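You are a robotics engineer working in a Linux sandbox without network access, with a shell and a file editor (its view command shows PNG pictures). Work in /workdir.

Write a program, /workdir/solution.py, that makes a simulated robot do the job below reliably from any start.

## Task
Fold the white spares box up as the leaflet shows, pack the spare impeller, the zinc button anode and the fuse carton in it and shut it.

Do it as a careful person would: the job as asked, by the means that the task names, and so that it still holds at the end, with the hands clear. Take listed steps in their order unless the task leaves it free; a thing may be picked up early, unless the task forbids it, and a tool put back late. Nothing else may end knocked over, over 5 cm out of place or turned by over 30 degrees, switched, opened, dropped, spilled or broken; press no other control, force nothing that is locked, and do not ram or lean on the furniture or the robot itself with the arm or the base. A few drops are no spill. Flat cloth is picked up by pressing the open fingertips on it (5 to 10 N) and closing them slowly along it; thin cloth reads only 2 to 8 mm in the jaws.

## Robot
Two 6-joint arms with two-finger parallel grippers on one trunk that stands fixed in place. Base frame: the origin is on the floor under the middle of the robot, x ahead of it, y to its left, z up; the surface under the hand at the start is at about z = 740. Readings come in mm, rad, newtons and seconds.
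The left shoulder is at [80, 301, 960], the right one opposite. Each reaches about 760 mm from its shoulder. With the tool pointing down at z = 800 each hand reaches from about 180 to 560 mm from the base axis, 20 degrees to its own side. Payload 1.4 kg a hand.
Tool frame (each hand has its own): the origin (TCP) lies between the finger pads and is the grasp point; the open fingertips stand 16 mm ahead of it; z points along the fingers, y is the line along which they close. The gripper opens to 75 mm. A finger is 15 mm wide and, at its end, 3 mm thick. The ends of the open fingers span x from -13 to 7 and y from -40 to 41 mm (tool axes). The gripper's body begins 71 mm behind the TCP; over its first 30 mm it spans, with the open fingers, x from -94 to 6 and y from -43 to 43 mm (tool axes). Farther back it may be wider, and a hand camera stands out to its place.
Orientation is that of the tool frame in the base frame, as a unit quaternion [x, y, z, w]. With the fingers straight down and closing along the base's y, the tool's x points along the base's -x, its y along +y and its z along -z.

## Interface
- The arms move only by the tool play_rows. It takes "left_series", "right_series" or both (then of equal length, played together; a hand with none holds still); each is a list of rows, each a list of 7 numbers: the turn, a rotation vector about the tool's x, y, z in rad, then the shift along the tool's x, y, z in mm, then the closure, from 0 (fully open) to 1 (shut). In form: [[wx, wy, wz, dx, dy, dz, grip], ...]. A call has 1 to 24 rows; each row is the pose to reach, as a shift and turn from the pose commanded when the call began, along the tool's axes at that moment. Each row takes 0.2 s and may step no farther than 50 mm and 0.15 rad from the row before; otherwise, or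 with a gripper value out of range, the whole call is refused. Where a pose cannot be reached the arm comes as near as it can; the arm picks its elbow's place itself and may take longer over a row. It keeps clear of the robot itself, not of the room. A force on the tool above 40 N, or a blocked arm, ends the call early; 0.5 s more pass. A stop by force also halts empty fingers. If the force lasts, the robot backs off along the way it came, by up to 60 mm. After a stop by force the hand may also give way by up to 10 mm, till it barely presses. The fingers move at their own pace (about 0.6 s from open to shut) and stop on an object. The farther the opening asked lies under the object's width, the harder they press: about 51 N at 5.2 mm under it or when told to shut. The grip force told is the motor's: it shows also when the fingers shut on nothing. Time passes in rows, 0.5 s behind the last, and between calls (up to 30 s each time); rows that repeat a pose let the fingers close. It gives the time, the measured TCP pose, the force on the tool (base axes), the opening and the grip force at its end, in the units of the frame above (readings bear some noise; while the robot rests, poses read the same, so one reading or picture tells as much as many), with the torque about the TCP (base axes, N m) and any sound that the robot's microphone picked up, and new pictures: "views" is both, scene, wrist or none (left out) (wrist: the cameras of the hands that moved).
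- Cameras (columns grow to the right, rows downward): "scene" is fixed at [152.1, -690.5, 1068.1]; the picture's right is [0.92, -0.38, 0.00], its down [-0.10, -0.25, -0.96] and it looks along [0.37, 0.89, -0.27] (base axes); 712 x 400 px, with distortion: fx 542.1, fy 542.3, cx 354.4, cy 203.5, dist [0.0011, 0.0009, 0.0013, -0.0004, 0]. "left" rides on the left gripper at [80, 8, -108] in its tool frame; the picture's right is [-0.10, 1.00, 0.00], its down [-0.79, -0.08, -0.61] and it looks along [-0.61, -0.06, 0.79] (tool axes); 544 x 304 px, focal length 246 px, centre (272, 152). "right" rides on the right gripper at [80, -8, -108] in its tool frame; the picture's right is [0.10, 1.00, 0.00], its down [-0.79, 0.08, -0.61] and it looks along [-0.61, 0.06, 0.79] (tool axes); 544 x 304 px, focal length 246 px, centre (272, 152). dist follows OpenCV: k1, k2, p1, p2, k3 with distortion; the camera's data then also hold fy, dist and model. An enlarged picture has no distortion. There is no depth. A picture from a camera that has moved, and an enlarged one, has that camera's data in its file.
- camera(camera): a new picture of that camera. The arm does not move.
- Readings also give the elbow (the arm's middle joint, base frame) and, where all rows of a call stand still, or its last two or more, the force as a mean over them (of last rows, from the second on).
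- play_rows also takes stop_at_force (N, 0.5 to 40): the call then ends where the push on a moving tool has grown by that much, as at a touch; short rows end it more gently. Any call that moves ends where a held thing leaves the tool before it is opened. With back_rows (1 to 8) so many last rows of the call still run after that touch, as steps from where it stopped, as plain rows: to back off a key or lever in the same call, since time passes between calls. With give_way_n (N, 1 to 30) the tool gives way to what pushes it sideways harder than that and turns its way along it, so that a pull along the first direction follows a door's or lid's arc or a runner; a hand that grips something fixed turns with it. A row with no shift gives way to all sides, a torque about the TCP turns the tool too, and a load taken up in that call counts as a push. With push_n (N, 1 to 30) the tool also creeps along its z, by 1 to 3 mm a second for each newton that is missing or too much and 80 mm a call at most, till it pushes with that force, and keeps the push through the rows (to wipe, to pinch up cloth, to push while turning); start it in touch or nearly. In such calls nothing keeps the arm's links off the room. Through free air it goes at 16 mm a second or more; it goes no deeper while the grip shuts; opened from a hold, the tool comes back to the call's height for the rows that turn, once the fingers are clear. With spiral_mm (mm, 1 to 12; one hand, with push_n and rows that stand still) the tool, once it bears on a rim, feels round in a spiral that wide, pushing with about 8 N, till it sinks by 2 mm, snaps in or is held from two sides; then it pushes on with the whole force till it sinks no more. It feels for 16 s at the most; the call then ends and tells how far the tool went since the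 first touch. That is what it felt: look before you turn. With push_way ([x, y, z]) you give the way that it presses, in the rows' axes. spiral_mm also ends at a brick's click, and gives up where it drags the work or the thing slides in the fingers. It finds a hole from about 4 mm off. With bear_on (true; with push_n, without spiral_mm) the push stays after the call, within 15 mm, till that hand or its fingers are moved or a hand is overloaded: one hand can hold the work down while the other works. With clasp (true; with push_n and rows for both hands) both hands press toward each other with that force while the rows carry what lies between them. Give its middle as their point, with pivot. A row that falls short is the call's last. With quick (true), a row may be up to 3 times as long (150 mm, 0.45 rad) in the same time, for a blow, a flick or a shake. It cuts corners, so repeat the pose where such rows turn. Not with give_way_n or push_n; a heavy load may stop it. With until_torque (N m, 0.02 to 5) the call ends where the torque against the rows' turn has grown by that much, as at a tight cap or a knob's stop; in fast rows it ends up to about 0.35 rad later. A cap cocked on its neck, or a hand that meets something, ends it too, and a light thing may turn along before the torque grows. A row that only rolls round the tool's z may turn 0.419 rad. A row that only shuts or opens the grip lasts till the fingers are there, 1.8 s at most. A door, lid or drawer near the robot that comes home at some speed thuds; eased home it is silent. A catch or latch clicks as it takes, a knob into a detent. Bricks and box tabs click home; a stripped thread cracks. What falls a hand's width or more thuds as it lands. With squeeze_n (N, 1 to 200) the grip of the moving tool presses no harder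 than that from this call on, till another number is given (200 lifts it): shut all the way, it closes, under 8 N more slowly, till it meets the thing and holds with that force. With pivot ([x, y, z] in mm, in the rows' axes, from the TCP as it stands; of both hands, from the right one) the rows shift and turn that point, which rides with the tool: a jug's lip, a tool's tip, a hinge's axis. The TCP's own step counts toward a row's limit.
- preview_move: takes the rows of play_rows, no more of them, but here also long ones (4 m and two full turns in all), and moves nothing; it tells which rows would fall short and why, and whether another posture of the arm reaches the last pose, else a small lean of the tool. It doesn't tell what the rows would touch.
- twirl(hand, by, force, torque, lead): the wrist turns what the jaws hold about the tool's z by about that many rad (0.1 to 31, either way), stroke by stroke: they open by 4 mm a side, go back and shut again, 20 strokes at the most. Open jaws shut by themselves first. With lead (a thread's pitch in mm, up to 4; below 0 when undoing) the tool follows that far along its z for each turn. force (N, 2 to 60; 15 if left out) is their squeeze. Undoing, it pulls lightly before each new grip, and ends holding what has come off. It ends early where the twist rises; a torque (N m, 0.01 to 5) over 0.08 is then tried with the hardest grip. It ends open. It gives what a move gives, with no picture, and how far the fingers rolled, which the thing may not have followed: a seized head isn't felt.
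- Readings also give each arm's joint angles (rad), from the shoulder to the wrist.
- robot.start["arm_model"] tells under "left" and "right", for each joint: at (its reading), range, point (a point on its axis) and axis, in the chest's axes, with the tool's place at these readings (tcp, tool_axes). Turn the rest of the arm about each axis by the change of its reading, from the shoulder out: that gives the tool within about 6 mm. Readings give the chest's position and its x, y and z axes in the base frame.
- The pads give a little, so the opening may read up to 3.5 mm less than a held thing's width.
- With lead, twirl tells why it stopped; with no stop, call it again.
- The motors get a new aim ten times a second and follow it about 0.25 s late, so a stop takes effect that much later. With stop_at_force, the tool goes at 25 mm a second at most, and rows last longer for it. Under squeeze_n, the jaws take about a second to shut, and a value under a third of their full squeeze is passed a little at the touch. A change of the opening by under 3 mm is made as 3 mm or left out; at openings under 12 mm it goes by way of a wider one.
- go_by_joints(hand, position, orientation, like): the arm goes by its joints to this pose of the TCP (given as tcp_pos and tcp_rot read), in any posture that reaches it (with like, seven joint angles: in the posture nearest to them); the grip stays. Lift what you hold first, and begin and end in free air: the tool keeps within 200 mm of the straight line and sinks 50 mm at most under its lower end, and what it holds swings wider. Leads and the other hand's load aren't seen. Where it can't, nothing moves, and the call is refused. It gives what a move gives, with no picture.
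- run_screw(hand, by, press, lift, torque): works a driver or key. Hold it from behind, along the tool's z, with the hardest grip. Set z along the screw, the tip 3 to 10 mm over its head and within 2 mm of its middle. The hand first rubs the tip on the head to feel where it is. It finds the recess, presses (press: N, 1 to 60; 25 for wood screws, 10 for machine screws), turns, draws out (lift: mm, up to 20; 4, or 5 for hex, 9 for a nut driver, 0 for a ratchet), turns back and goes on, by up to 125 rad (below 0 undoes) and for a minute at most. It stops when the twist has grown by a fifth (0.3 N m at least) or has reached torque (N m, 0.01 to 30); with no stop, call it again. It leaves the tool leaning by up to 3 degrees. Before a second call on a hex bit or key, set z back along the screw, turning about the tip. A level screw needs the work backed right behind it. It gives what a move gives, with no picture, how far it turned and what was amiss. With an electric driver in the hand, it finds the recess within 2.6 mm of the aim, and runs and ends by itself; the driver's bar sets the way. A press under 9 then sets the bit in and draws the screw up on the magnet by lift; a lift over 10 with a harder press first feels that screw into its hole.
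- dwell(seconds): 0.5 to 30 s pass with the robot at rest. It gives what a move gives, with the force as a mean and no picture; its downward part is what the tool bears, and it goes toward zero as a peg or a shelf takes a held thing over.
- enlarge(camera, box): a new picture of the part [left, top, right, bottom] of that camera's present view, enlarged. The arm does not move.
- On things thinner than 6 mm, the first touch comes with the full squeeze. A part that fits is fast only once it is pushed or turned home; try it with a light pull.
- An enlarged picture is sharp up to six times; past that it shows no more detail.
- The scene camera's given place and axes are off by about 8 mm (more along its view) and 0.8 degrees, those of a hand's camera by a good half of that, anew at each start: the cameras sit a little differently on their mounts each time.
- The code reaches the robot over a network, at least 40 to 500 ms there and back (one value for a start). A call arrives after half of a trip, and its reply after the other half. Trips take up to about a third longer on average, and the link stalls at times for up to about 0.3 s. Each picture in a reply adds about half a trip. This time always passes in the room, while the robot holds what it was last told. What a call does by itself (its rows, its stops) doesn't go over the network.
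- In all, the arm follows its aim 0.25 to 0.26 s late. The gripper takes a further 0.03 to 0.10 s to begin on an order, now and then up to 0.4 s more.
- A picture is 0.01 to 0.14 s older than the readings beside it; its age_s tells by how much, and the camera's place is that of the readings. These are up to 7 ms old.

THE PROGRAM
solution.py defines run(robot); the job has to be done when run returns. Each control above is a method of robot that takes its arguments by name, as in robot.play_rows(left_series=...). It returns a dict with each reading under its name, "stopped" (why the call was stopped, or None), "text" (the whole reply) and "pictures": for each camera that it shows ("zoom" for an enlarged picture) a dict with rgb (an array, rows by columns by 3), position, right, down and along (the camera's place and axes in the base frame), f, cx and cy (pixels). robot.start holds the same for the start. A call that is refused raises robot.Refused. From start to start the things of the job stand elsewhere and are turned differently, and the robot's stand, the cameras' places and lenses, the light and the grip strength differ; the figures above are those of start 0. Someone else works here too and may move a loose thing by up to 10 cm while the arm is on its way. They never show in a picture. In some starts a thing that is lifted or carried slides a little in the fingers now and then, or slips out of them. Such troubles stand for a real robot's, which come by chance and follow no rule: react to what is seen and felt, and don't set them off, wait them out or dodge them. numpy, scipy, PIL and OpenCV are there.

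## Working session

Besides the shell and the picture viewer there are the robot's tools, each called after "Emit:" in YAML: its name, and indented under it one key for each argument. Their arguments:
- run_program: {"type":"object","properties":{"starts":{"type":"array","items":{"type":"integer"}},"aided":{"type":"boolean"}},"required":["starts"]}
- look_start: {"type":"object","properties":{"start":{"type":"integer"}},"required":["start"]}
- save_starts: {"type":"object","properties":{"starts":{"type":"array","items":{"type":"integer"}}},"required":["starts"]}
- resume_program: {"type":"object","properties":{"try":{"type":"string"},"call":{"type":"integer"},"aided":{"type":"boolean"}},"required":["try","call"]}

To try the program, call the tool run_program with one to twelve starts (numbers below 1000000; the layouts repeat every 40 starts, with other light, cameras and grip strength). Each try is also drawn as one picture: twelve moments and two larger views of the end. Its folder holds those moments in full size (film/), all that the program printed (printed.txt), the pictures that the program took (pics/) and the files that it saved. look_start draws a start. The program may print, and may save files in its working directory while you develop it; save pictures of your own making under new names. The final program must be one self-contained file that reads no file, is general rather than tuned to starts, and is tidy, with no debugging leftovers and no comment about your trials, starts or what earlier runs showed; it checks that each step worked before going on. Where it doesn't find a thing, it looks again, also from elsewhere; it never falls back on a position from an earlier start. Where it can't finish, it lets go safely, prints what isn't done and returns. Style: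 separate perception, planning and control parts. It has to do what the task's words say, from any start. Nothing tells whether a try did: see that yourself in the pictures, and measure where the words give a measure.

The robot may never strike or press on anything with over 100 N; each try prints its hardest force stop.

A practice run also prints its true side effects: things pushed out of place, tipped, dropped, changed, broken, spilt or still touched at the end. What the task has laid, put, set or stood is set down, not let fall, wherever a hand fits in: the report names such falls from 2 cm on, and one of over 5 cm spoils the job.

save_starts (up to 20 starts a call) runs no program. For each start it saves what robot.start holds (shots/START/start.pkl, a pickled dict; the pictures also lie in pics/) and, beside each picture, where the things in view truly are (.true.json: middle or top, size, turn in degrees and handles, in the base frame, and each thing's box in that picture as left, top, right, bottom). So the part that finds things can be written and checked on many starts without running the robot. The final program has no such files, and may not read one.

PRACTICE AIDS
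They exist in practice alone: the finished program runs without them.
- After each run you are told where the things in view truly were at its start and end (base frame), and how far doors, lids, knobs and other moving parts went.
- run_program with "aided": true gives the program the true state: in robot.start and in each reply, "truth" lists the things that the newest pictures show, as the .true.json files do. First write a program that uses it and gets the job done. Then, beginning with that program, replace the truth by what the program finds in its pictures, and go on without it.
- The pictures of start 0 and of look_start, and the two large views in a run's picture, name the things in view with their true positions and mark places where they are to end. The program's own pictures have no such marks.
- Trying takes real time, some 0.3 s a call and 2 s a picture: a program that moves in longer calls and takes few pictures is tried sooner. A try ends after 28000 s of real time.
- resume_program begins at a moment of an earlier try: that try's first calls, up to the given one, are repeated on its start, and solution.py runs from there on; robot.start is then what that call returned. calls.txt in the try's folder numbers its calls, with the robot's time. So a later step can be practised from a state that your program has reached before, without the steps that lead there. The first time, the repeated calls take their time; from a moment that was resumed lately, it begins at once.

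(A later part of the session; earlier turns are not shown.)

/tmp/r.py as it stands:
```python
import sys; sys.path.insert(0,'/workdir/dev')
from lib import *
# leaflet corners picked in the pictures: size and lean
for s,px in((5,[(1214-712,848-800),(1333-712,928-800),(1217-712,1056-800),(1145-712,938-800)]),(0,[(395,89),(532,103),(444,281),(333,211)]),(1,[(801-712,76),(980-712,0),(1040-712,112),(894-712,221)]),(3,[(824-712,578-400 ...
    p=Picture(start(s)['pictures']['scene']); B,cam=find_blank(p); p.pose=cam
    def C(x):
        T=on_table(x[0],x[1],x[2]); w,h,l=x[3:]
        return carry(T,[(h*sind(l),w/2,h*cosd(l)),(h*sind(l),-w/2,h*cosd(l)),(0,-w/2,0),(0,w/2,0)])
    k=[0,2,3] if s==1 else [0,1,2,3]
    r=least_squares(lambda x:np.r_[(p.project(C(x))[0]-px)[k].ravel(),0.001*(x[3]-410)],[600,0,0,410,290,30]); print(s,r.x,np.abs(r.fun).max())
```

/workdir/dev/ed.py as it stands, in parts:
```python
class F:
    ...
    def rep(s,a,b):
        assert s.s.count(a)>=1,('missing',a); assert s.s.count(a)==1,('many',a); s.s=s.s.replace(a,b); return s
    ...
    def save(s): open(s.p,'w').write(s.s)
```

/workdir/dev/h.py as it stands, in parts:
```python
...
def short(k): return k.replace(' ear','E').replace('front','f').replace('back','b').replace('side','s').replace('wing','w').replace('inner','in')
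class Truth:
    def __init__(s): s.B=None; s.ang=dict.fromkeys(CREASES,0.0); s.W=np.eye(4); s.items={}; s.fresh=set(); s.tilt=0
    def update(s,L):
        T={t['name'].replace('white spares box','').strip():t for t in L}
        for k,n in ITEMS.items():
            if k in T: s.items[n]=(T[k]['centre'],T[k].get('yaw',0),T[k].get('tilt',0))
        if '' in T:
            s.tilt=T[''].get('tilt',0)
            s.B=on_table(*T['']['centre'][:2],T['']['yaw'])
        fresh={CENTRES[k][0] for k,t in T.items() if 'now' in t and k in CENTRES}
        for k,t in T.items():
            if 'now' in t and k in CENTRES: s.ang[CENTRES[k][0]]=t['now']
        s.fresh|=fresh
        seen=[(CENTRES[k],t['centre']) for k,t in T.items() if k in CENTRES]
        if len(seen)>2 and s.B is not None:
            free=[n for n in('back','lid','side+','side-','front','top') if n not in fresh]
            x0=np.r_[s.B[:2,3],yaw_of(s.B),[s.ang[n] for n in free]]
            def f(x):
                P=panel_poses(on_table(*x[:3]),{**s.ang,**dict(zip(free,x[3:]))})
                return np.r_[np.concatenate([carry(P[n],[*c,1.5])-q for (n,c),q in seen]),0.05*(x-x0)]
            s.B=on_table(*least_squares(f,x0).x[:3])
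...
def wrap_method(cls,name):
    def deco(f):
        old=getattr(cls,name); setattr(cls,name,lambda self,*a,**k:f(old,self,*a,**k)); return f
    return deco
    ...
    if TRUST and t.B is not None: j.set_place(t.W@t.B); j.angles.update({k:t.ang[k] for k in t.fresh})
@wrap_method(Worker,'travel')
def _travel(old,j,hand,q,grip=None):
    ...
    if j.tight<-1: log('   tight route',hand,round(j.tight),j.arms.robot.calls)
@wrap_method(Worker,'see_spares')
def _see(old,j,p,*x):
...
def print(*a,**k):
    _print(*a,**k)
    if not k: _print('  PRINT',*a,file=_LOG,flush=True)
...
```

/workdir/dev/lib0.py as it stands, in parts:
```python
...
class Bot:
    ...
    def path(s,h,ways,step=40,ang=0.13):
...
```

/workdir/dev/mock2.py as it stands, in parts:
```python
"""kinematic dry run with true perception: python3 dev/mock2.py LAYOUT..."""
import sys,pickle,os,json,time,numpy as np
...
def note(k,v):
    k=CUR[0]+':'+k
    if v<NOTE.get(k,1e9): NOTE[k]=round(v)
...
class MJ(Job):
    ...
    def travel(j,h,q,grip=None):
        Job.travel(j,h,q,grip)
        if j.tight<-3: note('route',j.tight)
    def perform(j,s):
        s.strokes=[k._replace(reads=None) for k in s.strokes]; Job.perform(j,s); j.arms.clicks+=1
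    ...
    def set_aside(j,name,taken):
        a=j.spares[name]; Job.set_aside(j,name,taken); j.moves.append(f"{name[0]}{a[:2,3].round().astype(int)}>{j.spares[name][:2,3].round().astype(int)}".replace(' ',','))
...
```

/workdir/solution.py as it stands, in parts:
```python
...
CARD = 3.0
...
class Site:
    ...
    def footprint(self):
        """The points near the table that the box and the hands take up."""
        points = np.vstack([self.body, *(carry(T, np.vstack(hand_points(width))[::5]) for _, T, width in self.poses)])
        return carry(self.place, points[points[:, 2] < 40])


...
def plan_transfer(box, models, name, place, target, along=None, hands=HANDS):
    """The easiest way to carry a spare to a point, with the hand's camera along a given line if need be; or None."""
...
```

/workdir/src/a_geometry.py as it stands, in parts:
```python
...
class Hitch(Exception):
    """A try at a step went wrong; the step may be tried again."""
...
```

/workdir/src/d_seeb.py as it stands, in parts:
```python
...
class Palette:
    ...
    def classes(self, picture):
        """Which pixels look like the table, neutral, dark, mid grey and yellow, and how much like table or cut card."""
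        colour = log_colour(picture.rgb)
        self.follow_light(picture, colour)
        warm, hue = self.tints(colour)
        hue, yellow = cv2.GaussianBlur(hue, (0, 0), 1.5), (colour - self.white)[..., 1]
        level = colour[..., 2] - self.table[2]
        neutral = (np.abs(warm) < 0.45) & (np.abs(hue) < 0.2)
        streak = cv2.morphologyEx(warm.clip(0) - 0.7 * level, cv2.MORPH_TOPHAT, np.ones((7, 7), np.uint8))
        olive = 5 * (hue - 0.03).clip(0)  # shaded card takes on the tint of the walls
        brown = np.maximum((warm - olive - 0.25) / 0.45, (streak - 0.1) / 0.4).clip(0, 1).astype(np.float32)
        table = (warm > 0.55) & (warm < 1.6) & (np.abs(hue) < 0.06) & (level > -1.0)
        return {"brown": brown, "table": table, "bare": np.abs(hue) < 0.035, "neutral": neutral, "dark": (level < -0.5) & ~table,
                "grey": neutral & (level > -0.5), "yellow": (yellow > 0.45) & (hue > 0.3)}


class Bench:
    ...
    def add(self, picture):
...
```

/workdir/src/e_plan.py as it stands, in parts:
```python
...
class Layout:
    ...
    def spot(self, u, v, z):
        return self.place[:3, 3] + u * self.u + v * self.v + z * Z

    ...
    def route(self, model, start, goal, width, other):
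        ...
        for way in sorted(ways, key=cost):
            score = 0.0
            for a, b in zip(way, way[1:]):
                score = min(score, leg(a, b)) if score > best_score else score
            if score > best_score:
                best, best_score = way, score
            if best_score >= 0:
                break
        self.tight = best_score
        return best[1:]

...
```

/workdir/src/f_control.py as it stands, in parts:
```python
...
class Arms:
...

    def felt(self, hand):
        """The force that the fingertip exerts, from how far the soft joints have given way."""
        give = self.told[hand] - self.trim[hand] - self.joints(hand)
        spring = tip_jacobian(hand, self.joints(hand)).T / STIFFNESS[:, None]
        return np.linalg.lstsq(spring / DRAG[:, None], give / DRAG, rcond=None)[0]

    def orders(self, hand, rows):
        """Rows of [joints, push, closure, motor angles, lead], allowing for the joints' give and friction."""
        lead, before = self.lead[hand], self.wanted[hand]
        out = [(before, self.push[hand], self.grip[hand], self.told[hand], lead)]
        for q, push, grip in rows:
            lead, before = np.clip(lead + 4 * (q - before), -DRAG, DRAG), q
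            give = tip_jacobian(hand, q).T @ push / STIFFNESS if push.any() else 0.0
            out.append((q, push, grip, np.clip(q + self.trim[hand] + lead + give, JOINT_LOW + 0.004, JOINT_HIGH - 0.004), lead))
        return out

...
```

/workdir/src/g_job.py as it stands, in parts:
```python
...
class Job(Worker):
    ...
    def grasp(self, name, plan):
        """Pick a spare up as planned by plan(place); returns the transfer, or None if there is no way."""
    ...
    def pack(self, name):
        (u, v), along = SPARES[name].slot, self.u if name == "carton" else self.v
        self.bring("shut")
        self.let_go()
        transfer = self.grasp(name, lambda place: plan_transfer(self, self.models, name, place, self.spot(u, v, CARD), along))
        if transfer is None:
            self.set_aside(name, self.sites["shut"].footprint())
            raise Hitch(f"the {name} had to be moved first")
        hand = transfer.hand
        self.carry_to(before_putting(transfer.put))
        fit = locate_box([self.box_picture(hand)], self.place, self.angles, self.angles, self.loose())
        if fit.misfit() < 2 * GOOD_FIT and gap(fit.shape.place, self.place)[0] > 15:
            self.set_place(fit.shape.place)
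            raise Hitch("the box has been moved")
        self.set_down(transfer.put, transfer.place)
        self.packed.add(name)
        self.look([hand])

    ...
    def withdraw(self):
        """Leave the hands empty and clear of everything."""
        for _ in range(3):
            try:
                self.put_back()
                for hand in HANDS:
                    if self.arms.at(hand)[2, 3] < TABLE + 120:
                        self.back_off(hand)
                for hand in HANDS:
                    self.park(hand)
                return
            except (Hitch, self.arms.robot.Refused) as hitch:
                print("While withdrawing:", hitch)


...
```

```bash
cd /workdir && python3 - <<'E'
import sys; sys.path.insert(0,'dev')
from ed import F
F('src/d_seeb.py').rep('''        hue, yellow = cv2.GaussianBlur(hue, (0, 0), 1.5), (colour - self.white)[..., 1]
''','''        hue, (red, yellow, _) = cv2.GaussianBlur(hue, (0, 0), 1.5), np.moveaxis(colour - self.white, -1, 0)
''').rep('"yellow": (yellow > 0.45) & (hue > 0.3)}','"yellow": (yellow > 0.45) & (hue > 0.3) & (red < 0.38 * yellow)}').save()
F('src/g_job.py').rep('''        transfer = self.grasp(name, lambda place: plan_transfer(self, self.models, name, place, self.spot(u, v, CARD), along))
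        if transfer is None:
            self.set_aside(name, self.sites["shut"].footprint())
            raise Hitch(f"the {name} had to be moved first")
''','''        for _ in range(3):
            transfer = self.grasp(name, lambda place: plan_transfer(self, self.models, name, place, self.spot(u, v, CARD), along))
            if transfer:
                break
            self.set_aside(name, self.sites["shut"].footprint())
        else:
            raise Hitch(f"no hand can take the {name} into the box")
''').save()
s=open('src/f_control.py').read(); a=s.index('    def felt(self'); b=s.index('    def orders(self'); felt=s[a:b]
open('src/f_control.py','w').write(s[:a]+s[b:])
F('src/e_plan.py').rep("        self.tight = best_score\n","").save()
h=open('dev/h.py').read()
import textwrap
h=h.replace("class Truth:",textwrap.dedent(felt).replace('def felt','def _felt')+"Arms.felt=_felt\nclass Truth:",1)
a=h.index("@wrap_method(Worker,'travel')"); b=h.index("@wrap_method(Worker,'see_spares')"); h=h[:a]+h[b:]
open('dev/h.py','w').write(h)
m=open('dev/mock2.py').read().replace("        if j.tight<-3: note('route',j.tight)\n",""); open('dev/mock2.py','w').write(m)
E
./b.sh; python3 - <<'E'
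import ast,re,collections
s=open('/workdir/solution.py').read(); t=ast.parse(s)
words=collections.Counter(re.findall(r'[A-Za-z_]\w*',s))
names=set()
for n in ast.walk(t):
    if isinstance(n,(ast.FunctionDef,ast.ClassDef)): names.add(n.name)
    if isinstance(n,ast.Name) and isinstance(n.ctx,ast.Store): names.add(n.id)
    if isinstance(n,ast.Attribute) and isinstance(n.ctx,ast.Store): names.add(n.attr)
    if isinstance(n,ast.alias): names.add((n.asname or n.name).split('.')[0])
print([n for n in names if words[n]<2])
for f in ast.walk(t):
    if isinstance(f,ast.FunctionDef):
        loads={n.id for n in ast.walk(f) if isinstance(n,ast.Name) and isinstance(n.ctx,ast.Load)}
        un=[a.arg for a in f.args.args if a.arg not in loads and a.arg!='self']+[n.id for n in ast.walk(f) if isinstance(n,ast.Name) and isinstance(n.ctx,ast.Store) and n.id not in loads and n.id!='_']
        if un: print(f.name,un)
print(len(s.split('\n')),[i+1 for i,l in enumerate(s.split('\n')) if len(l)>150])
E
cat src/a_geometry.py | head -60
```

```text
['FLAP', 'run', 'on_level', 'WING']
2819 [1420, 1888, 1939]
"""Fold the white spares box, pack the three spares in it and shut it."""
import collections
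import copy
import functools
import itertools
import re

import cv2
import numpy as np
from scipy.optimize import least_squares
from scipy.spatial.distance import cdist
from scipy.spatial.transform import Rotation

# =============================================================================
# Geometry (mm and degrees; a pose is a 4 x 4 matrix)
# =============================================================================

HANDS = ("left", "right")
SIDE = {"left": 1, "right": -1}
TABLE = 740.0
X, Y, Z = np.eye(3)


class Trouble(Exception):
    """A step did not work and cannot be put right."""


class Hitch(Exception):
    """A try at a step went wrong; the step may be tried again."""


def opposite(hand):
    return HANDS[1 - HANDS.index(hand)]


def unit(v):
    v = np.asarray(v, float)
    return v / np.linalg.norm(v)


def cosd(a):
    return np.cos(np.radians(a))


def sind(a):
    return np.sin(np.radians(a))


def wrap(a):
    return (a + 180.0) % 360.0 - 180.0


def spin(rotvec):
    return cv2.Rodrigues(np.asarray(rotvec, float))[0]


def spin_of(rot):
    return Rotation.from_matrix(rot).as_rotvec()
```

```bash
cd /workdir && cat src/e_planb.py
```

```text
# ----- The strokes of each step ----------------------------------------------

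SHUT, OPEN = 1.0, 0.0
NO_PUSH = np.zeros(3)
SIDEWAYS, ALL_WAYS = (1, 1, 0), (1, 1, 1)
KEEP = 0.6  # the part of its deepest fold that a crease keeps once it has been held
HOLD_TIME = 14.0
BENT_EAR = 18.0  # an ear that is bent more than this keeps its side from folding
ONE_PLY, DOUBLE_WALL, ROLLED_WALL = (1.0, 9.0), (5.5, 12.0), (5.5, 36.0)  # what the jaws read on them


def closure(width):
    return float(np.clip(1 - width / OPENING, 0, 1))


class Aim:
    """What a hand is to do: its true pose, the force its tip exerts, and its closure."""

    def __init__(self, T, push=NO_PUSH, grip=None):
        self.T, self.push, self.grip = T, np.asarray(push, float), grip


def as_aim(aim):
    return aim if isinstance(aim, Aim) else Aim(aim)


# ways: {hand: aims}; step: mm a row; free: a way through free air; reads: what the jaws must read afterwards;
# hold: seconds to wait then; insist: push on along these axes till the hands have got there, and keep that up.
Stroke = collections.namedtuple("Stroke", "ways step free squeeze reads hold insist", defaults=(30.0, False, None, None, 0.0, None))


class Script:
    """The strokes of one step for a hand, and the angles at which they leave the creases if all goes well, or if not."""

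    def __init__(self, hand, result=(), mishap=()):
        self.hand, self.result, self.mishap, self.strokes = hand, dict(result), dict(mishap), []

    def reach(self, T, grip, by=25.0):
        self.strokes.append(Stroke({self.hand: [Aim(backed(T, by), grip=grip)]}, free=True))
        if by:
            self.move([T], 15)

    def move(self, aims, step=30.0, helper=None, **options):
        ways = {hand: list(map(as_aim, way)) for hand, way in ((self.hand, aims), (opposite(self.hand), helper)) if way}
        self.strokes.append(Stroke(ways, step, **options))

    def pinch(self, T, squeeze, before=()):
        self.move([*before, Aim(T, grip=closure(13)), T, Aim(T, grip=SHUT), T, T, T], 12, squeeze=squeeze, reads=ONE_PLY)

    def poses(self):
        """Every (hand, pose, opening) that the script names."""
        grips = dict.fromkeys(HANDS, SHUT)
        for stroke in self.strokes:
            for hand, aims in stroke.ways.items():
                for aim in aims:
                    grips[hand] = grips[hand] if aim.grip is None else aim.grip
                    yield hand, aim.T, OPENING * (1 - grips[hand])


def hold_floor(box, hand, v, lean, force):
    """Shut fingertips press the card down, so far from the middle toward the hand's own end."""
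    own = 1 if hand == box.front_hand else -1
    T = placed(box.tilt(own * box.v, 0, lean * own), (6, 0, 16), box.spot(0, own * v, CARD))
    script = Script(hand)
    script.reach(shifted(T, 8 * Z), SHUT)
    script.move([T, Aim(T, -force * Z)], 5)
    return script


def raise_side(box, sign, force=4.0):
    """Lift the flat front ear by the friction of a pad on its edge, take hold of it and swing the side up."""
    side, ear = "side" + ends(sign), "front ear" + ends(sign)
    out, v, width, top = sign * box.place[:3, 0], box.v, 40.0, 140.0
    inward = -20 if sign == box.far else 20
    first = box.tilt(-box.u, inward, 8)
    pad = (6 * np.sign(-first[2, 0]), width / 2 * np.sign(first[:, 1] @ v), 16)

    def at_edge(r, angle, lean):
        hinge = carry(box.place, (sign * 124, -EAR_HINGE, 0))
        return placed(box.tilt(-box.u, inward, lean), pad, hinge + r * (cosd(angle) * v + sind(angle) * Z))

    def held(angle, bend, torque=0.0, least=-13.0):
        prefer = unit(-Z + np.tan(np.radians(np.interp(angle, [0, 90], [20, 12]))) * out - 0.3 * v)
        normal = box.panel(ear, **{side: angle, ear: max(bend, least)})[:3, 2]
        z = unit(prefer - normal * (prefer @ normal))
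        point = carry(box.panel(ear, **{side: angle, ear: bend}), (sign * 128, -119, CARD / 2))
        arm = point - carry(box.place, (sign * HALF_X, 0, CARD / 2))
        arm -= v * (arm @ v)
        return Aim(placed(axes(z, box.far * np.cross(normal, z)), (0, 0, 6), point), torque * turn(sign * v, -10) @ np.cross(sign * v, arm) / (arm @ arm))

    script, start = Script(box.front_hand, {side: 77.0, ear: 0.0}, {ear: 35.0}), at_edge(EAR + 9, 0, 8)
    begin, bent = box.angles[side], box.angles[ear]
    if bent > BENT_EAR:
        T = held(begin, bent, least=50).T
        script.reach(backed(T, 35), closure(width))
        script.pinch(held(begin, 60).T, 20, [T])
    else:
        script.reach(shifted(start, 10 * Z), closure(width))
        script.move([shifted(start, 3 * Z), Aim(start, -2 * Z), Aim(at_edge(EAR, 0, 8), -2 * Z - v),
                     Aim(at_edge(EAR - 2, 0, 8), -2 * Z - force * v)], 5)
        script.move([Aim(at_edge(EAR - 3, k, 8 - k / 2), -force * (cosd(k) * v + sind(k) * Z)
                         + min(0.05 * k, 1) * (cosd(k) * Z - sind(k) * v)) for k in range(4, 33, 4)], 4)
        script.move([at_edge(EAR, 32, -8), at_edge(EAR + 14, 28, 0), at_edge(EAR + 14, 10, 25)], 8)
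        script.move([shifted(at_edge(r, 0, 30), 1.5 * Z) for r in (EAR + 12, EAR - 5)]
                    + [at_edge(r, k, 30) for r, k in ((52, 5), (50, 15), (47, 28), (43, 45), (40, 60))], 5)
        script.pinch(held(0, 60).T, 20)
    script.move([held(k, 60, np.interp(k, [0, 20, 50], [0, 260, 380])) for k in range(10, 81, 10) if k > min(begin, 75)], 8, reads=ONE_PLY)
    script.move([held(85, k, 130) for k in (45, 30, 15, 0, -5)], 8)
    script.move([held(k, np.interp(k, [110, 155], [-3, -25]), 180) for k in np.linspace(95, top, 5)], 8, reads=ONE_PLY, hold=HOLD_TIME)
    T = held(87, 0).T
    script.move([held(k, np.interp(k, [110, 155], [0, -25])) for k in (128, 115, 100)] + [T, Aim(T, grip=closure(26)), T, backed(T, 45)], 12)
    return script


def press_side(box, sign, top=153.0):
    """Bend a raised side far inward with a fingertip, so that it stays upright when let go."""
    side, out, rot = "side" + ends(sign), sign * box.place[:3, 0], box.tilt(box.v, 0, 25)

    def pressing(angle, torque=0.0, radius=42.0):
        beyond = (WALL if angle < 90 else radius) * cosd(angle) + 4.5 * sind(angle)
        point = box.spot(0, 40, CARD / 2 + radius * sind(angle) - CARD / 2 * cosd(angle)) + (HALF_X + beyond) * out
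        inward = cosd(max(angle, 90)) * Z - sind(max(angle, 90)) * out
        return Aim(placed(rot, (6, 0, 16), point), torque / radius * unit(inward - 0.2 * Z * (angle > 115)))

    script, begin = Script(box.front_hand, {side: 88.0, "front ear" + ends(sign): -12.0, "back ear" + ends(sign): -12.0}), box.angles[side]
    script.reach(shifted(pressing(begin).T, 14 * out), SHUT)
    script.move([pressing(k, np.interp(k, [begin, 130, 136, 148], [0, 190, 220, 380])) for k in np.linspace(begin, top, 11)], 8, hold=HOLD_TIME)
    script.move([pressing(k) for k in np.linspace(top - 8, 85, 5)] + [shifted(pressing(85).T, 10 * out + k * Z) for k in (0, 30)], 10)
    return script


def fold_ear(box, end, sign, width=34.0, top=146.0):
    """Take an ear of a standing side from above and roll it in."""
    side, ear, along = "side" + ends(sign), f"{end} ear{ends(sign)}", -1 if end == "front" else 1

    def held(angle):
        P = box.panel(ear, **{side: 89, ear: max(angle, 0 if sign == box.far else 25)})
        point = carry(box.panel(ear, **{side: 89, ear: angle}), (sign * 140, along * (EAR_HINGE + 43), CARD / 2))
        return placed(axes(-sign * P[:3, 0], P[:3, 1] * along * sign * box.far) @ turn(Y, -10 * (sign == box.far)), (0, 0, 6), point)

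    script, begin, rest = Script(box.front_hand if end == "front" else box.lid_hand, {ear: KEEP * top}), box.angles[ear], KEEP * top
    script.reach(backed(held(begin), 35), closure(width))
    script.pinch(held(max(begin, 30)), 25, [held(begin)])
    script.move([held(k) for k in np.linspace(max(begin, 30), top, 12)[1:]], 10, reads=ONE_PLY, hold=HOLD_TIME)
    T = held(rest)
    script.move([held(k) for k in np.linspace(top, rest, 6)[1:]] + [Aim(T, grip=closure(20)), T, backed(T, 40)], 10)
    return script


def on_arc(box, end, radius, angle, lean, width=40.0, outer=True):
    """The pose with the outer or inner fingertip on an arc about the front (1) or back (-1) wall's crease."""
    rot = box.tilt(-box.u, 0, lean * end)
    tip = (0, (width / 2 if outer else -width / 2 - 3) * np.sign(rot[:, 1] @ box.v) * end, 16)
    return placed(rot, tip, box.spot(0, end * (HALF_Y + radius * cosd(angle)), radius * sind(angle)))


def raise_front(box, force=4.0):
    """Lifted once by a pad's friction, the flat front end stays a little off the table; slip that finger under it and crease the wall."""
    def pad(radius, angle, lean, inward=0.0, down=0.0):
        return Aim(on_arc(box, 1, radius, angle, lean), -inward * box.v - down * Z)

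    length = WALL + WALL_TOP + INNER
    script, start = Script(box.front_hand, {"front": 38.0}), pad(length + 9, 0, 8).T
    lift = [pad(length + beyond, 0, 8, *push) for beyond, *push in ((9, 0, 2), (0, 1, 2), (-2, force, 2))]
    lift += [pad(length - 3, k, 8, force) for k in (0, 2.5, 5, 7.5, 7.5)]
    script.reach(shifted(start, 10 * Z), closure(40))
    script.move([shifted(start, 3 * Z)] + lift, 5)
    script.move([pad(length - 3, 7.5, 8, 1), pad(length + 4, 4, 8), pad(length + 9, 4, 8)], 5)
    script.move(lift, 5)
    script.move([pad(length - 3, 7.5, lean, 6) for lean in (15, 22, 29, 29, 36, 36)] + [pad(100, 11, 38, 3.5)], 5)
    script.move([pad(*k) for k in ((96, 25, 36, 3), (96, 35, 28, 2.5), (96, 45, 22, 2), (95, 55, 20, 2), (92, 65, 20, 2), (92, 86, 20, 2))], 6)
    script.move([pad(95, k, 20) for k in (75, 60, 45)] + [shifted(pad(95, 42, 20).T, 50 * Z)], 10)
    return script


def astride(box, inner, outer, z, lean=0.0, down=0.0, inward=0.0):
    """The fingers astride the front wall, with their pads at these places along v."""
    rot = box.tilt(-box.u, 0, lean)
    tip = (0, (inner - outer) / 2 * np.sign(rot[:, 1] @ box.v), 16)
    return Aim(placed(rot, tip, box.spot(0, inner, z)), -down * Z - inward * box.v, closure(outer - inner))


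def roll_over(box):
    """Stand the front wall up, and with the inner finger roll the wall top and the inner wall over, into the box."""
    def behind(angle, width=OPENING, lean=45, down=0.0):
        return Aim(on_arc(box, 1, 46, angle, lean, width), -down * Z - 2 * box.v, closure(width))

    script = Script(box.front_hand, {"front": 89.0, "top": 96.0, "inner": 62.0})
    begin, rolled = box.angles["front"], box.angles["top"] + box.angles["inner"]
    if begin > 80 and rolled > 160:
        script.reach(astride(box, 40, 86, 10).T, closure(46), 65)
        return script
    if rolled < 45:
        rise = [on_arc(box, 1, r, k, 25, 60, False) for r, k in ((150, begin + 4), (130, begin - 11), (100, begin - 5), (100, 55), (102, 75))]
        script.reach(rise[0], closure(60))
        script.move(rise[1:] + [astride(box, 72, 132, 102, 25, 0, 2)], 10, squeeze=40)
        parts = [((55, 115, 97, 20, 2, 2.5), (42, 102, 86, 15, 4, 2), (34, 94, 73, 10, 5.5, 1), (31, 88, 63, 5, 6), (31, 86, 55, 5, 7)),
                 ((31, 84, 48, 5, 8), (33, 82, 40, 5, 8), (37, 80, 32, 5, 6)), ((40, 79, 22, 3, 4), (42, 79, 10, 0, 1), (50, 79, 10))]
    else:  # creases that have been rolled before give way more easily
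        script.reach(behind(max(begin - 12, 6)).T, OPEN, 45)
        script.move([behind(k) for k in np.linspace(begin, 87, 5)], 8, squeeze=40)
        script.move([behind(87, *k) for k in ((62, 45, 0), (52, 35, 0), (44, 25, 1), (40, 15, 2)) for _ in range(2)], 5)
        parts = [((41, 82, 50, 5, 3), (42, 81, 42, 5, 4), (44, 80, 34, 5, 5)), ((47, 79, 26, 3, 5), (50, 79, 18, 0, 3), (52, 79, 10))]
    for part in parts:
        script.move([astride(box, *k) for k in part for _ in range(2)], 5, reads=ROLLED_WALL if part is parts[-1] else None)
    return script


def squeeze_wall(box):
    """Squeeze the double wall at its foot, so that the inner wall's tabs come over their slots."""
    script, T = Script(box.front_hand, {"front": 90.0, "top": 76.0, "inner": 104.0}), astride(box, 66, 78, 9).T
    script.move([Aim(T, grip=closure(26))] * 3 + [Aim(T, -2 * Z)] * 2 + [Aim(T, grip=SHUT)] * 6, squeeze=200, hold=4)
    return script


def rub_wall_down(box, force):
    """Lightly shut fingers slide down the double wall and draw the tabs into their slots."""
    script, (high, middle, low) = Script(box.front_hand), (astride(box, 66, 78, z).T for z in (18, 11, 7))
    script.move([Aim(middle, grip=closure(26))] * 4 + [high] * 2 + [Aim(high, grip=SHUT)] * 8, squeeze=12)
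    script.move([Aim(middle, -force / 2 * Z)] + [Aim(low, -force * Z)] * 4 + [middle], 4)
    return script


def leave_wall(box):
    script, T = Script(box.front_hand), astride(box, 66, 78, 11).T
    script.move([Aim(T, grip=closure(26))] * 4 + [shifted(T, 65 * Z)], 12)
    return script


def press_wall_top(box):
    script = Script(box.front_hand, {"front": 90.0, "top": 90.0, "inner": 89.0})
    T = placed(box.tilt(box.v), TIP, box.spot(0, 70, 57))
    script.reach(shifted(T, 10 * Z), SHUT)
    script.move([Aim(T, -f * Z) for f in (3, 8, 14, 20, 26) for _ in range(2)], 5, hold=3)
    script.move([T, shifted(T, 40 * Z)], 10)
    return script


def front_grip(box, tipped=0.0):
    """The pose that has the front wall between the pads, with the tray tipped forward by so much."""
    T = placed(box.tilt(-box.u), TIP, box.spot(0, 73.2, 22))
    return about(box.spot(0, 78, 0), turn(np.cross(Z, box.v), tipped)) @ T


def hold_front(box):
    script, T = Script(box.front_hand), front_grip(box)
    script.reach(T, closure(32), 55)
    script.move([Aim(T, grip=SHUT), T, T, T, Aim(T, -8 * Z)], squeeze=200, reads=DOUBLE_WALL)
    return script


def raise_lid(box):
    """Tip the tray so that a finger gets under the lid's end, take hold of it and crease the back wall."""
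    def held(back, lid):
        P = box.panel("lid", back=back, lid=lid)
        return placed(axes(-P[:3, 1], -box.u), TIP, carry(P, (0, HALF_Y + WALL + LID - 18, CARD / 2)))

    def under(radius, angle):
        return on_arc(box, -1, radius, angle, 45, 70)

    script = Script(box.lid_hand, {"back": 39.0, "lid": 5.0, "flap": -4.0})
    script.reach(under(285, 3), closure(70))
    script.move([], 5, [Aim(front_grip(box, k), -4 * Z) for k in (3, 6)])
    script.move([under(260, 2.5), under(222, 3)], 10)
    script.move([], 5, [Aim(front_grip(box, k), -8 * Z) for k in (3, -1)])
    script.move([under(*k) for k in ((220, 10), (216, 20), (210, 30), (205, 38), (178, 39))], 12)
    script.pinch(held(33, 12), 200)
    script.move([held(k, np.interp(k, [33, 60], [12, 0])) for k in np.linspace(40, 94, 9)], 12, reads=ONE_PLY, hold=HOLD_TIME)
    T = held(41, 20)
    script.move([held(*k) for k in ((80, 8), (70, 22), (58, 38), (50, 52), (48, 52), (44, 35))]
                + [T, Aim(T, grip=closure(30)), T, backed(T, 85)], 20)
    return script


def fold_wing(box, sign, top=152.0):
    wing, rest = "wing" + ends(sign), 0.59 * top
    slant, least = (5, 0) if sign == box.far else (15, 22)

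    def held(angle):
        P = box.panel(wing, **{wing: max(angle, least)})
        rot = axes(-cosd(slant) * P[:3, 1] - sind(slant) * sign * P[:3, 0], -sign * P[:3, 0])
        return placed(rot, (0, 0, 6), carry(box.panel(wing, **{wing: angle}), (sign * (WING_HINGE + 36), 241, CARD / 2)))

    script, begin = Script(box.lid_hand, {wing: rest}), box.angles[wing]
    script.reach(backed(held(begin), 25), closure(34), 15)
    script.pinch(held(max(begin, least)), 200, [held(begin)])
    script.move([held(k) for k in np.linspace(max(begin, least), top, 13)[1:]], 10, reads=ONE_PLY, hold=HOLD_TIME)
    T = held(rest)
    script.move([held(k) for k in np.linspace(top, rest, 6)[1:]] + [Aim(T, grip=closure(22)), T, backed(T, 45)], 10)
    return script


def fold_flap(box, top=125.0, slant=22.0):
    """Roll the flap over; the lid is lowered meanwhile to keep the wrist within its range."""
    back, lid, begin, rest = box.angles["back"], box.angles["lid"], box.angles["flap"], 0.59 * top

    def held(angle, rise=None):
        rise = np.interp(angle, [0, 40, 80, 100, 115, 130], [1, 0.96, 0.8, 0.64, 0.5, 0.4]) if rise is None else rise
        P = box.panel("flap", back=back * rise, lid=lid * rise, flap=angle)
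        rot = axes(-cosd(slant) * P[:3, 1] + sind(slant) * box.u, -box.u)
        return placed(rot, (0, 0, 6), carry(P, (0, HALF_Y + WALL + LID + 26, CARD / 2)))

    script, T = Script(box.lid_hand, {"flap": rest, "back": 24.0, "lid": 15.0}), held(begin, 1)
    script.reach(backed(T, 25), closure(34), 15)
    script.pinch(T, 200, [T])
    script.move([held(k) for k in np.linspace(begin, top, 13)[1:]], 10, reads=ONE_PLY, hold=HOLD_TIME)
    T = held(rest, 0.9)
    script.move([held(k) for k in np.linspace(top, rest, 6)[1:-1]] + [T, Aim(T, grip=closure(26)), T, backed(T, 45)], 10)
    return script


def on_lid(box, back, lid, s, force=0.0, ahead=0.0, off=0.0, width=OPENING):
    """The front one of the fingertips on the outside of the lid, so far from its crease."""
    P, rot = box.panel("lid", back=back, lid=lid), box.tilt(-box.u, 0, -min(48, 190 - back - lid))
    tip = (0, (width / 2 + 1.5) * np.sign(rot[:, 1] @ box.v), 16)
    return Aim(placed(rot, tip, carry(P, (0, HALF_Y + WALL + s, -off))), force * P[:3, 2] + ahead * box.v, closure(width))


def from_front(box, point, lean=32.0):
    """The pose with the back of the shut fingertips at this point, from the front."""
    rot = box.tilt(-box.u, 0, lean)
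    return placed(rot, (0, -3 * np.sign(rot[:, 1] @ box.v), 16), point)


def on_flap(box, lid, flap, r, force=0.0, off=0.0):
    """Shut fingertips on the outside of the flap, so far from its crease."""
    P = box.panel("flap", back=90, lid=lid, flap=flap)
    return Aim(from_front(box, carry(P, (0, HALF_Y + WALL + LID + r, -off))), force * P[:3, 2], SHUT)


def stop_in_front(box):
    """Fingertips on the table before the front wall keep the box from sliding."""
    script, T = Script(box.front_hand), from_front(box, box.spot(0, 81, 4), 40)
    script.reach(shifted(T, 10 * box.v + 8 * Z), SHUT)
    script.move([shifted(T, 2 * Z), Aim(T, -6 * Z)], 4)
    return script


def crease_lid(box):
    """Shut fingertips bring the lid over and keep it there for a while, so that it stands upright afterwards."""
    def pushing(back, lid, force=0.0, off=0.0):
        return on_lid(box, back, lid, 122, force, off=off, width=0)

    script, begin = Script(box.lid_hand, {"back": 50.0, "lid": 36.0}), np.array([box.angles["back"], box.angles["lid"]])
    upright = np.array([90, max(begin[1] + 4, 20)])
    script.reach(pushing(*begin, off=14).T, SHUT)
    script.move([pushing(*k) for k in np.linspace((*begin, 0), (*upright, 1.5), 6)[1:]], 10)
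    script.move([pushing(*k) for k in np.linspace((*upright, 1.5), (90, 68, 2.5), 6)[1:]], 8, hold=HOLD_TIME)
    script.move([pushing(*k) for k in ((88, 52, 1), (70, 44), (50, 36), (50, 36, 0, 16))] + [backed(on_lid(box, 50, 36, 62, off=16).T, 25)], 12)
    return script


def over_hinge(box, lid, force, ahead=0.0):
    """The open fingers astride the lid's crease: one presses the lid, the other holds the back wall; ahead is their push together."""
    s = (OPENING + 1.5) * cosd(100 - lid) / cosd(90 - lid) - 1.5
    return on_lid(box, 90, lid, s, force, max(0.0, ahead - force * cosd(lid)))


def straddle_lid(box):
    script, begin = Script(box.lid_hand, {"back": 90.0, "lid": 62.0}), (box.angles["back"], box.angles["lid"])
    script.reach(on_lid(box, *begin, 62, off=16).T, OPEN)
    script.move([on_lid(box, *k) for k in np.linspace((*begin, 62, 0, 0), (90, 52, 62, 1.5, 1), 6)], 6)
    script.move([over_hinge(box, 57, 1.8, 2), over_hinge(box, 62, 2.2, 2)], 5)
    return script


def leave_stop(box):
    script, T = Script(box.front_hand), from_front(box, box.spot(0, 81, 4), 40)
    script.move([T, shifted(T, 25 * box.v + 15 * Z), shifted(on_flap(box, 62, 66, 32, off=10).T, 15 * box.v)], 10)
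    return script


def tuck_flap(box, more=0.0):
    """One hand bends the flap in, while the other lowers the lid till the flap is behind the inner wall."""
    script = Script(box.front_hand, {"back": 90.0, "lid": 79.0, "flap": 100.0})
    script.move([on_flap(box, 62, 76, 30, off=6)], 6, [over_hinge(box, 62, 2.2, 2)], insist=ALL_WAYS)
    for lid, flap, r, on_the_flap, on_the_lid, insist in (
            (62, 88, 30, 1.5, 1.5, None), (62, 102, 30, 2.5, 2.1, None), (62, 116, 30, 3.3, 3.6, ALL_WAYS), (67, 116, 30, 3.3, 4.2, ALL_WAYS),
            (73, 114, 30, 3.3, 4.8, None), (79, 109, 26, 3.3, 5.2, None)):
        force = on_the_flap + more * (flap > 105)
        script.move([on_flap(box, lid, flap, r, force)] * 2, 4, [over_hinge(box, lid, on_the_lid, max(2, force))], insist=insist)
    return script


def press_lid(box, force):
    """Shut fingertips on the front of the level lid."""
    return Aim(placed(box.tilt(-box.u, 0, 25), TIP, box.spot(0, 48, WALL + CARD)), -force * Z, SHUT)


def onto_lid(box):
    """The hand that has tucked the flap in comes up onto the lid."""
    script, T = Script(box.front_hand, {"back": 89.0, "lid": 86.0, "flap": 90.0}), on_flap(box, 79, 100, 22).T
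    out = shifted(backed(T, 15), 8 * box.v)
    script.move([T, out, shifted(out, 25 * Z), shifted(press_lid(box, 0).T, 30 * Z), shifted(press_lid(box, 0).T, 10 * Z)], 6,
                [over_hinge(box, k, 5, 2) for k in (80, 83, 85)])
    return script
```

```bash
cd /workdir && cat b.sh && cat dev/r.py && grep -n "FLAP\b\|WING\b" src/*.py dev/*.py | head -20; grep -n "on_level" src/*.py dev/*.py | head; awk 'length>140{print FILENAME":"FNR": "length}' src/*.py
```

```text
#!/bin/bash
# ./b.sh            -> clean solution ; ./b.sh dev/x.py ... -> with dev harness
cd /workdir; cat $(LC_ALL=C ls src/[a-z]_*.py) "$@" > solution.py; python3 -m py_compile solution.py
TRIES=4
src/c_box.py:9:WING_HINGE, WING = 92.1, 44.6
src/c_box.py:10:LID, FLAP, WALL_TOP, INNER = 143.1, 44.0, 6.7, 51.7
src/d_see.py:65:    def on_level(self, pixels, z):
src/c_box.py:115: 141
src/d_seeb.py:157: 143
src/d_seec.py:67: 150
src/d_seec.py:114: 143
src/e_plan.py:34: 141
src/e_plan.py:244: 142
src/e_planb.py:91: 154
src/e_planb.py:113: 141
src/e_planb.py:129: 144
src/e_planb.py:173: 143
src/e_planb.py:196: 142
src/e_planb.py:351: 144
src/e_planb.py:380: 142
src/e_planc.py:19: 144
src/e_planc.py:20: 144
src/e_planc.py:161: 157
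src/e_planc.py:210: 143
src/e_planc.py:212: 162
src/g_job.py:177: 142
src/g_job.py:276: 144
```

```bash
cd /workdir; wc -l src/*.py
```

```text
   137 src/a_geometry.py
   174 src/b_arm.py
   165 src/c_box.py
   217 src/d_see.py
   174 src/d_seeb.py
   186 src/d_seec.py
   276 src/e_plan.py
   398 src/e_planb.py
   256 src/e_planc.py
   207 src/f_control.py
   628 src/g_job.py
  2818 total
```

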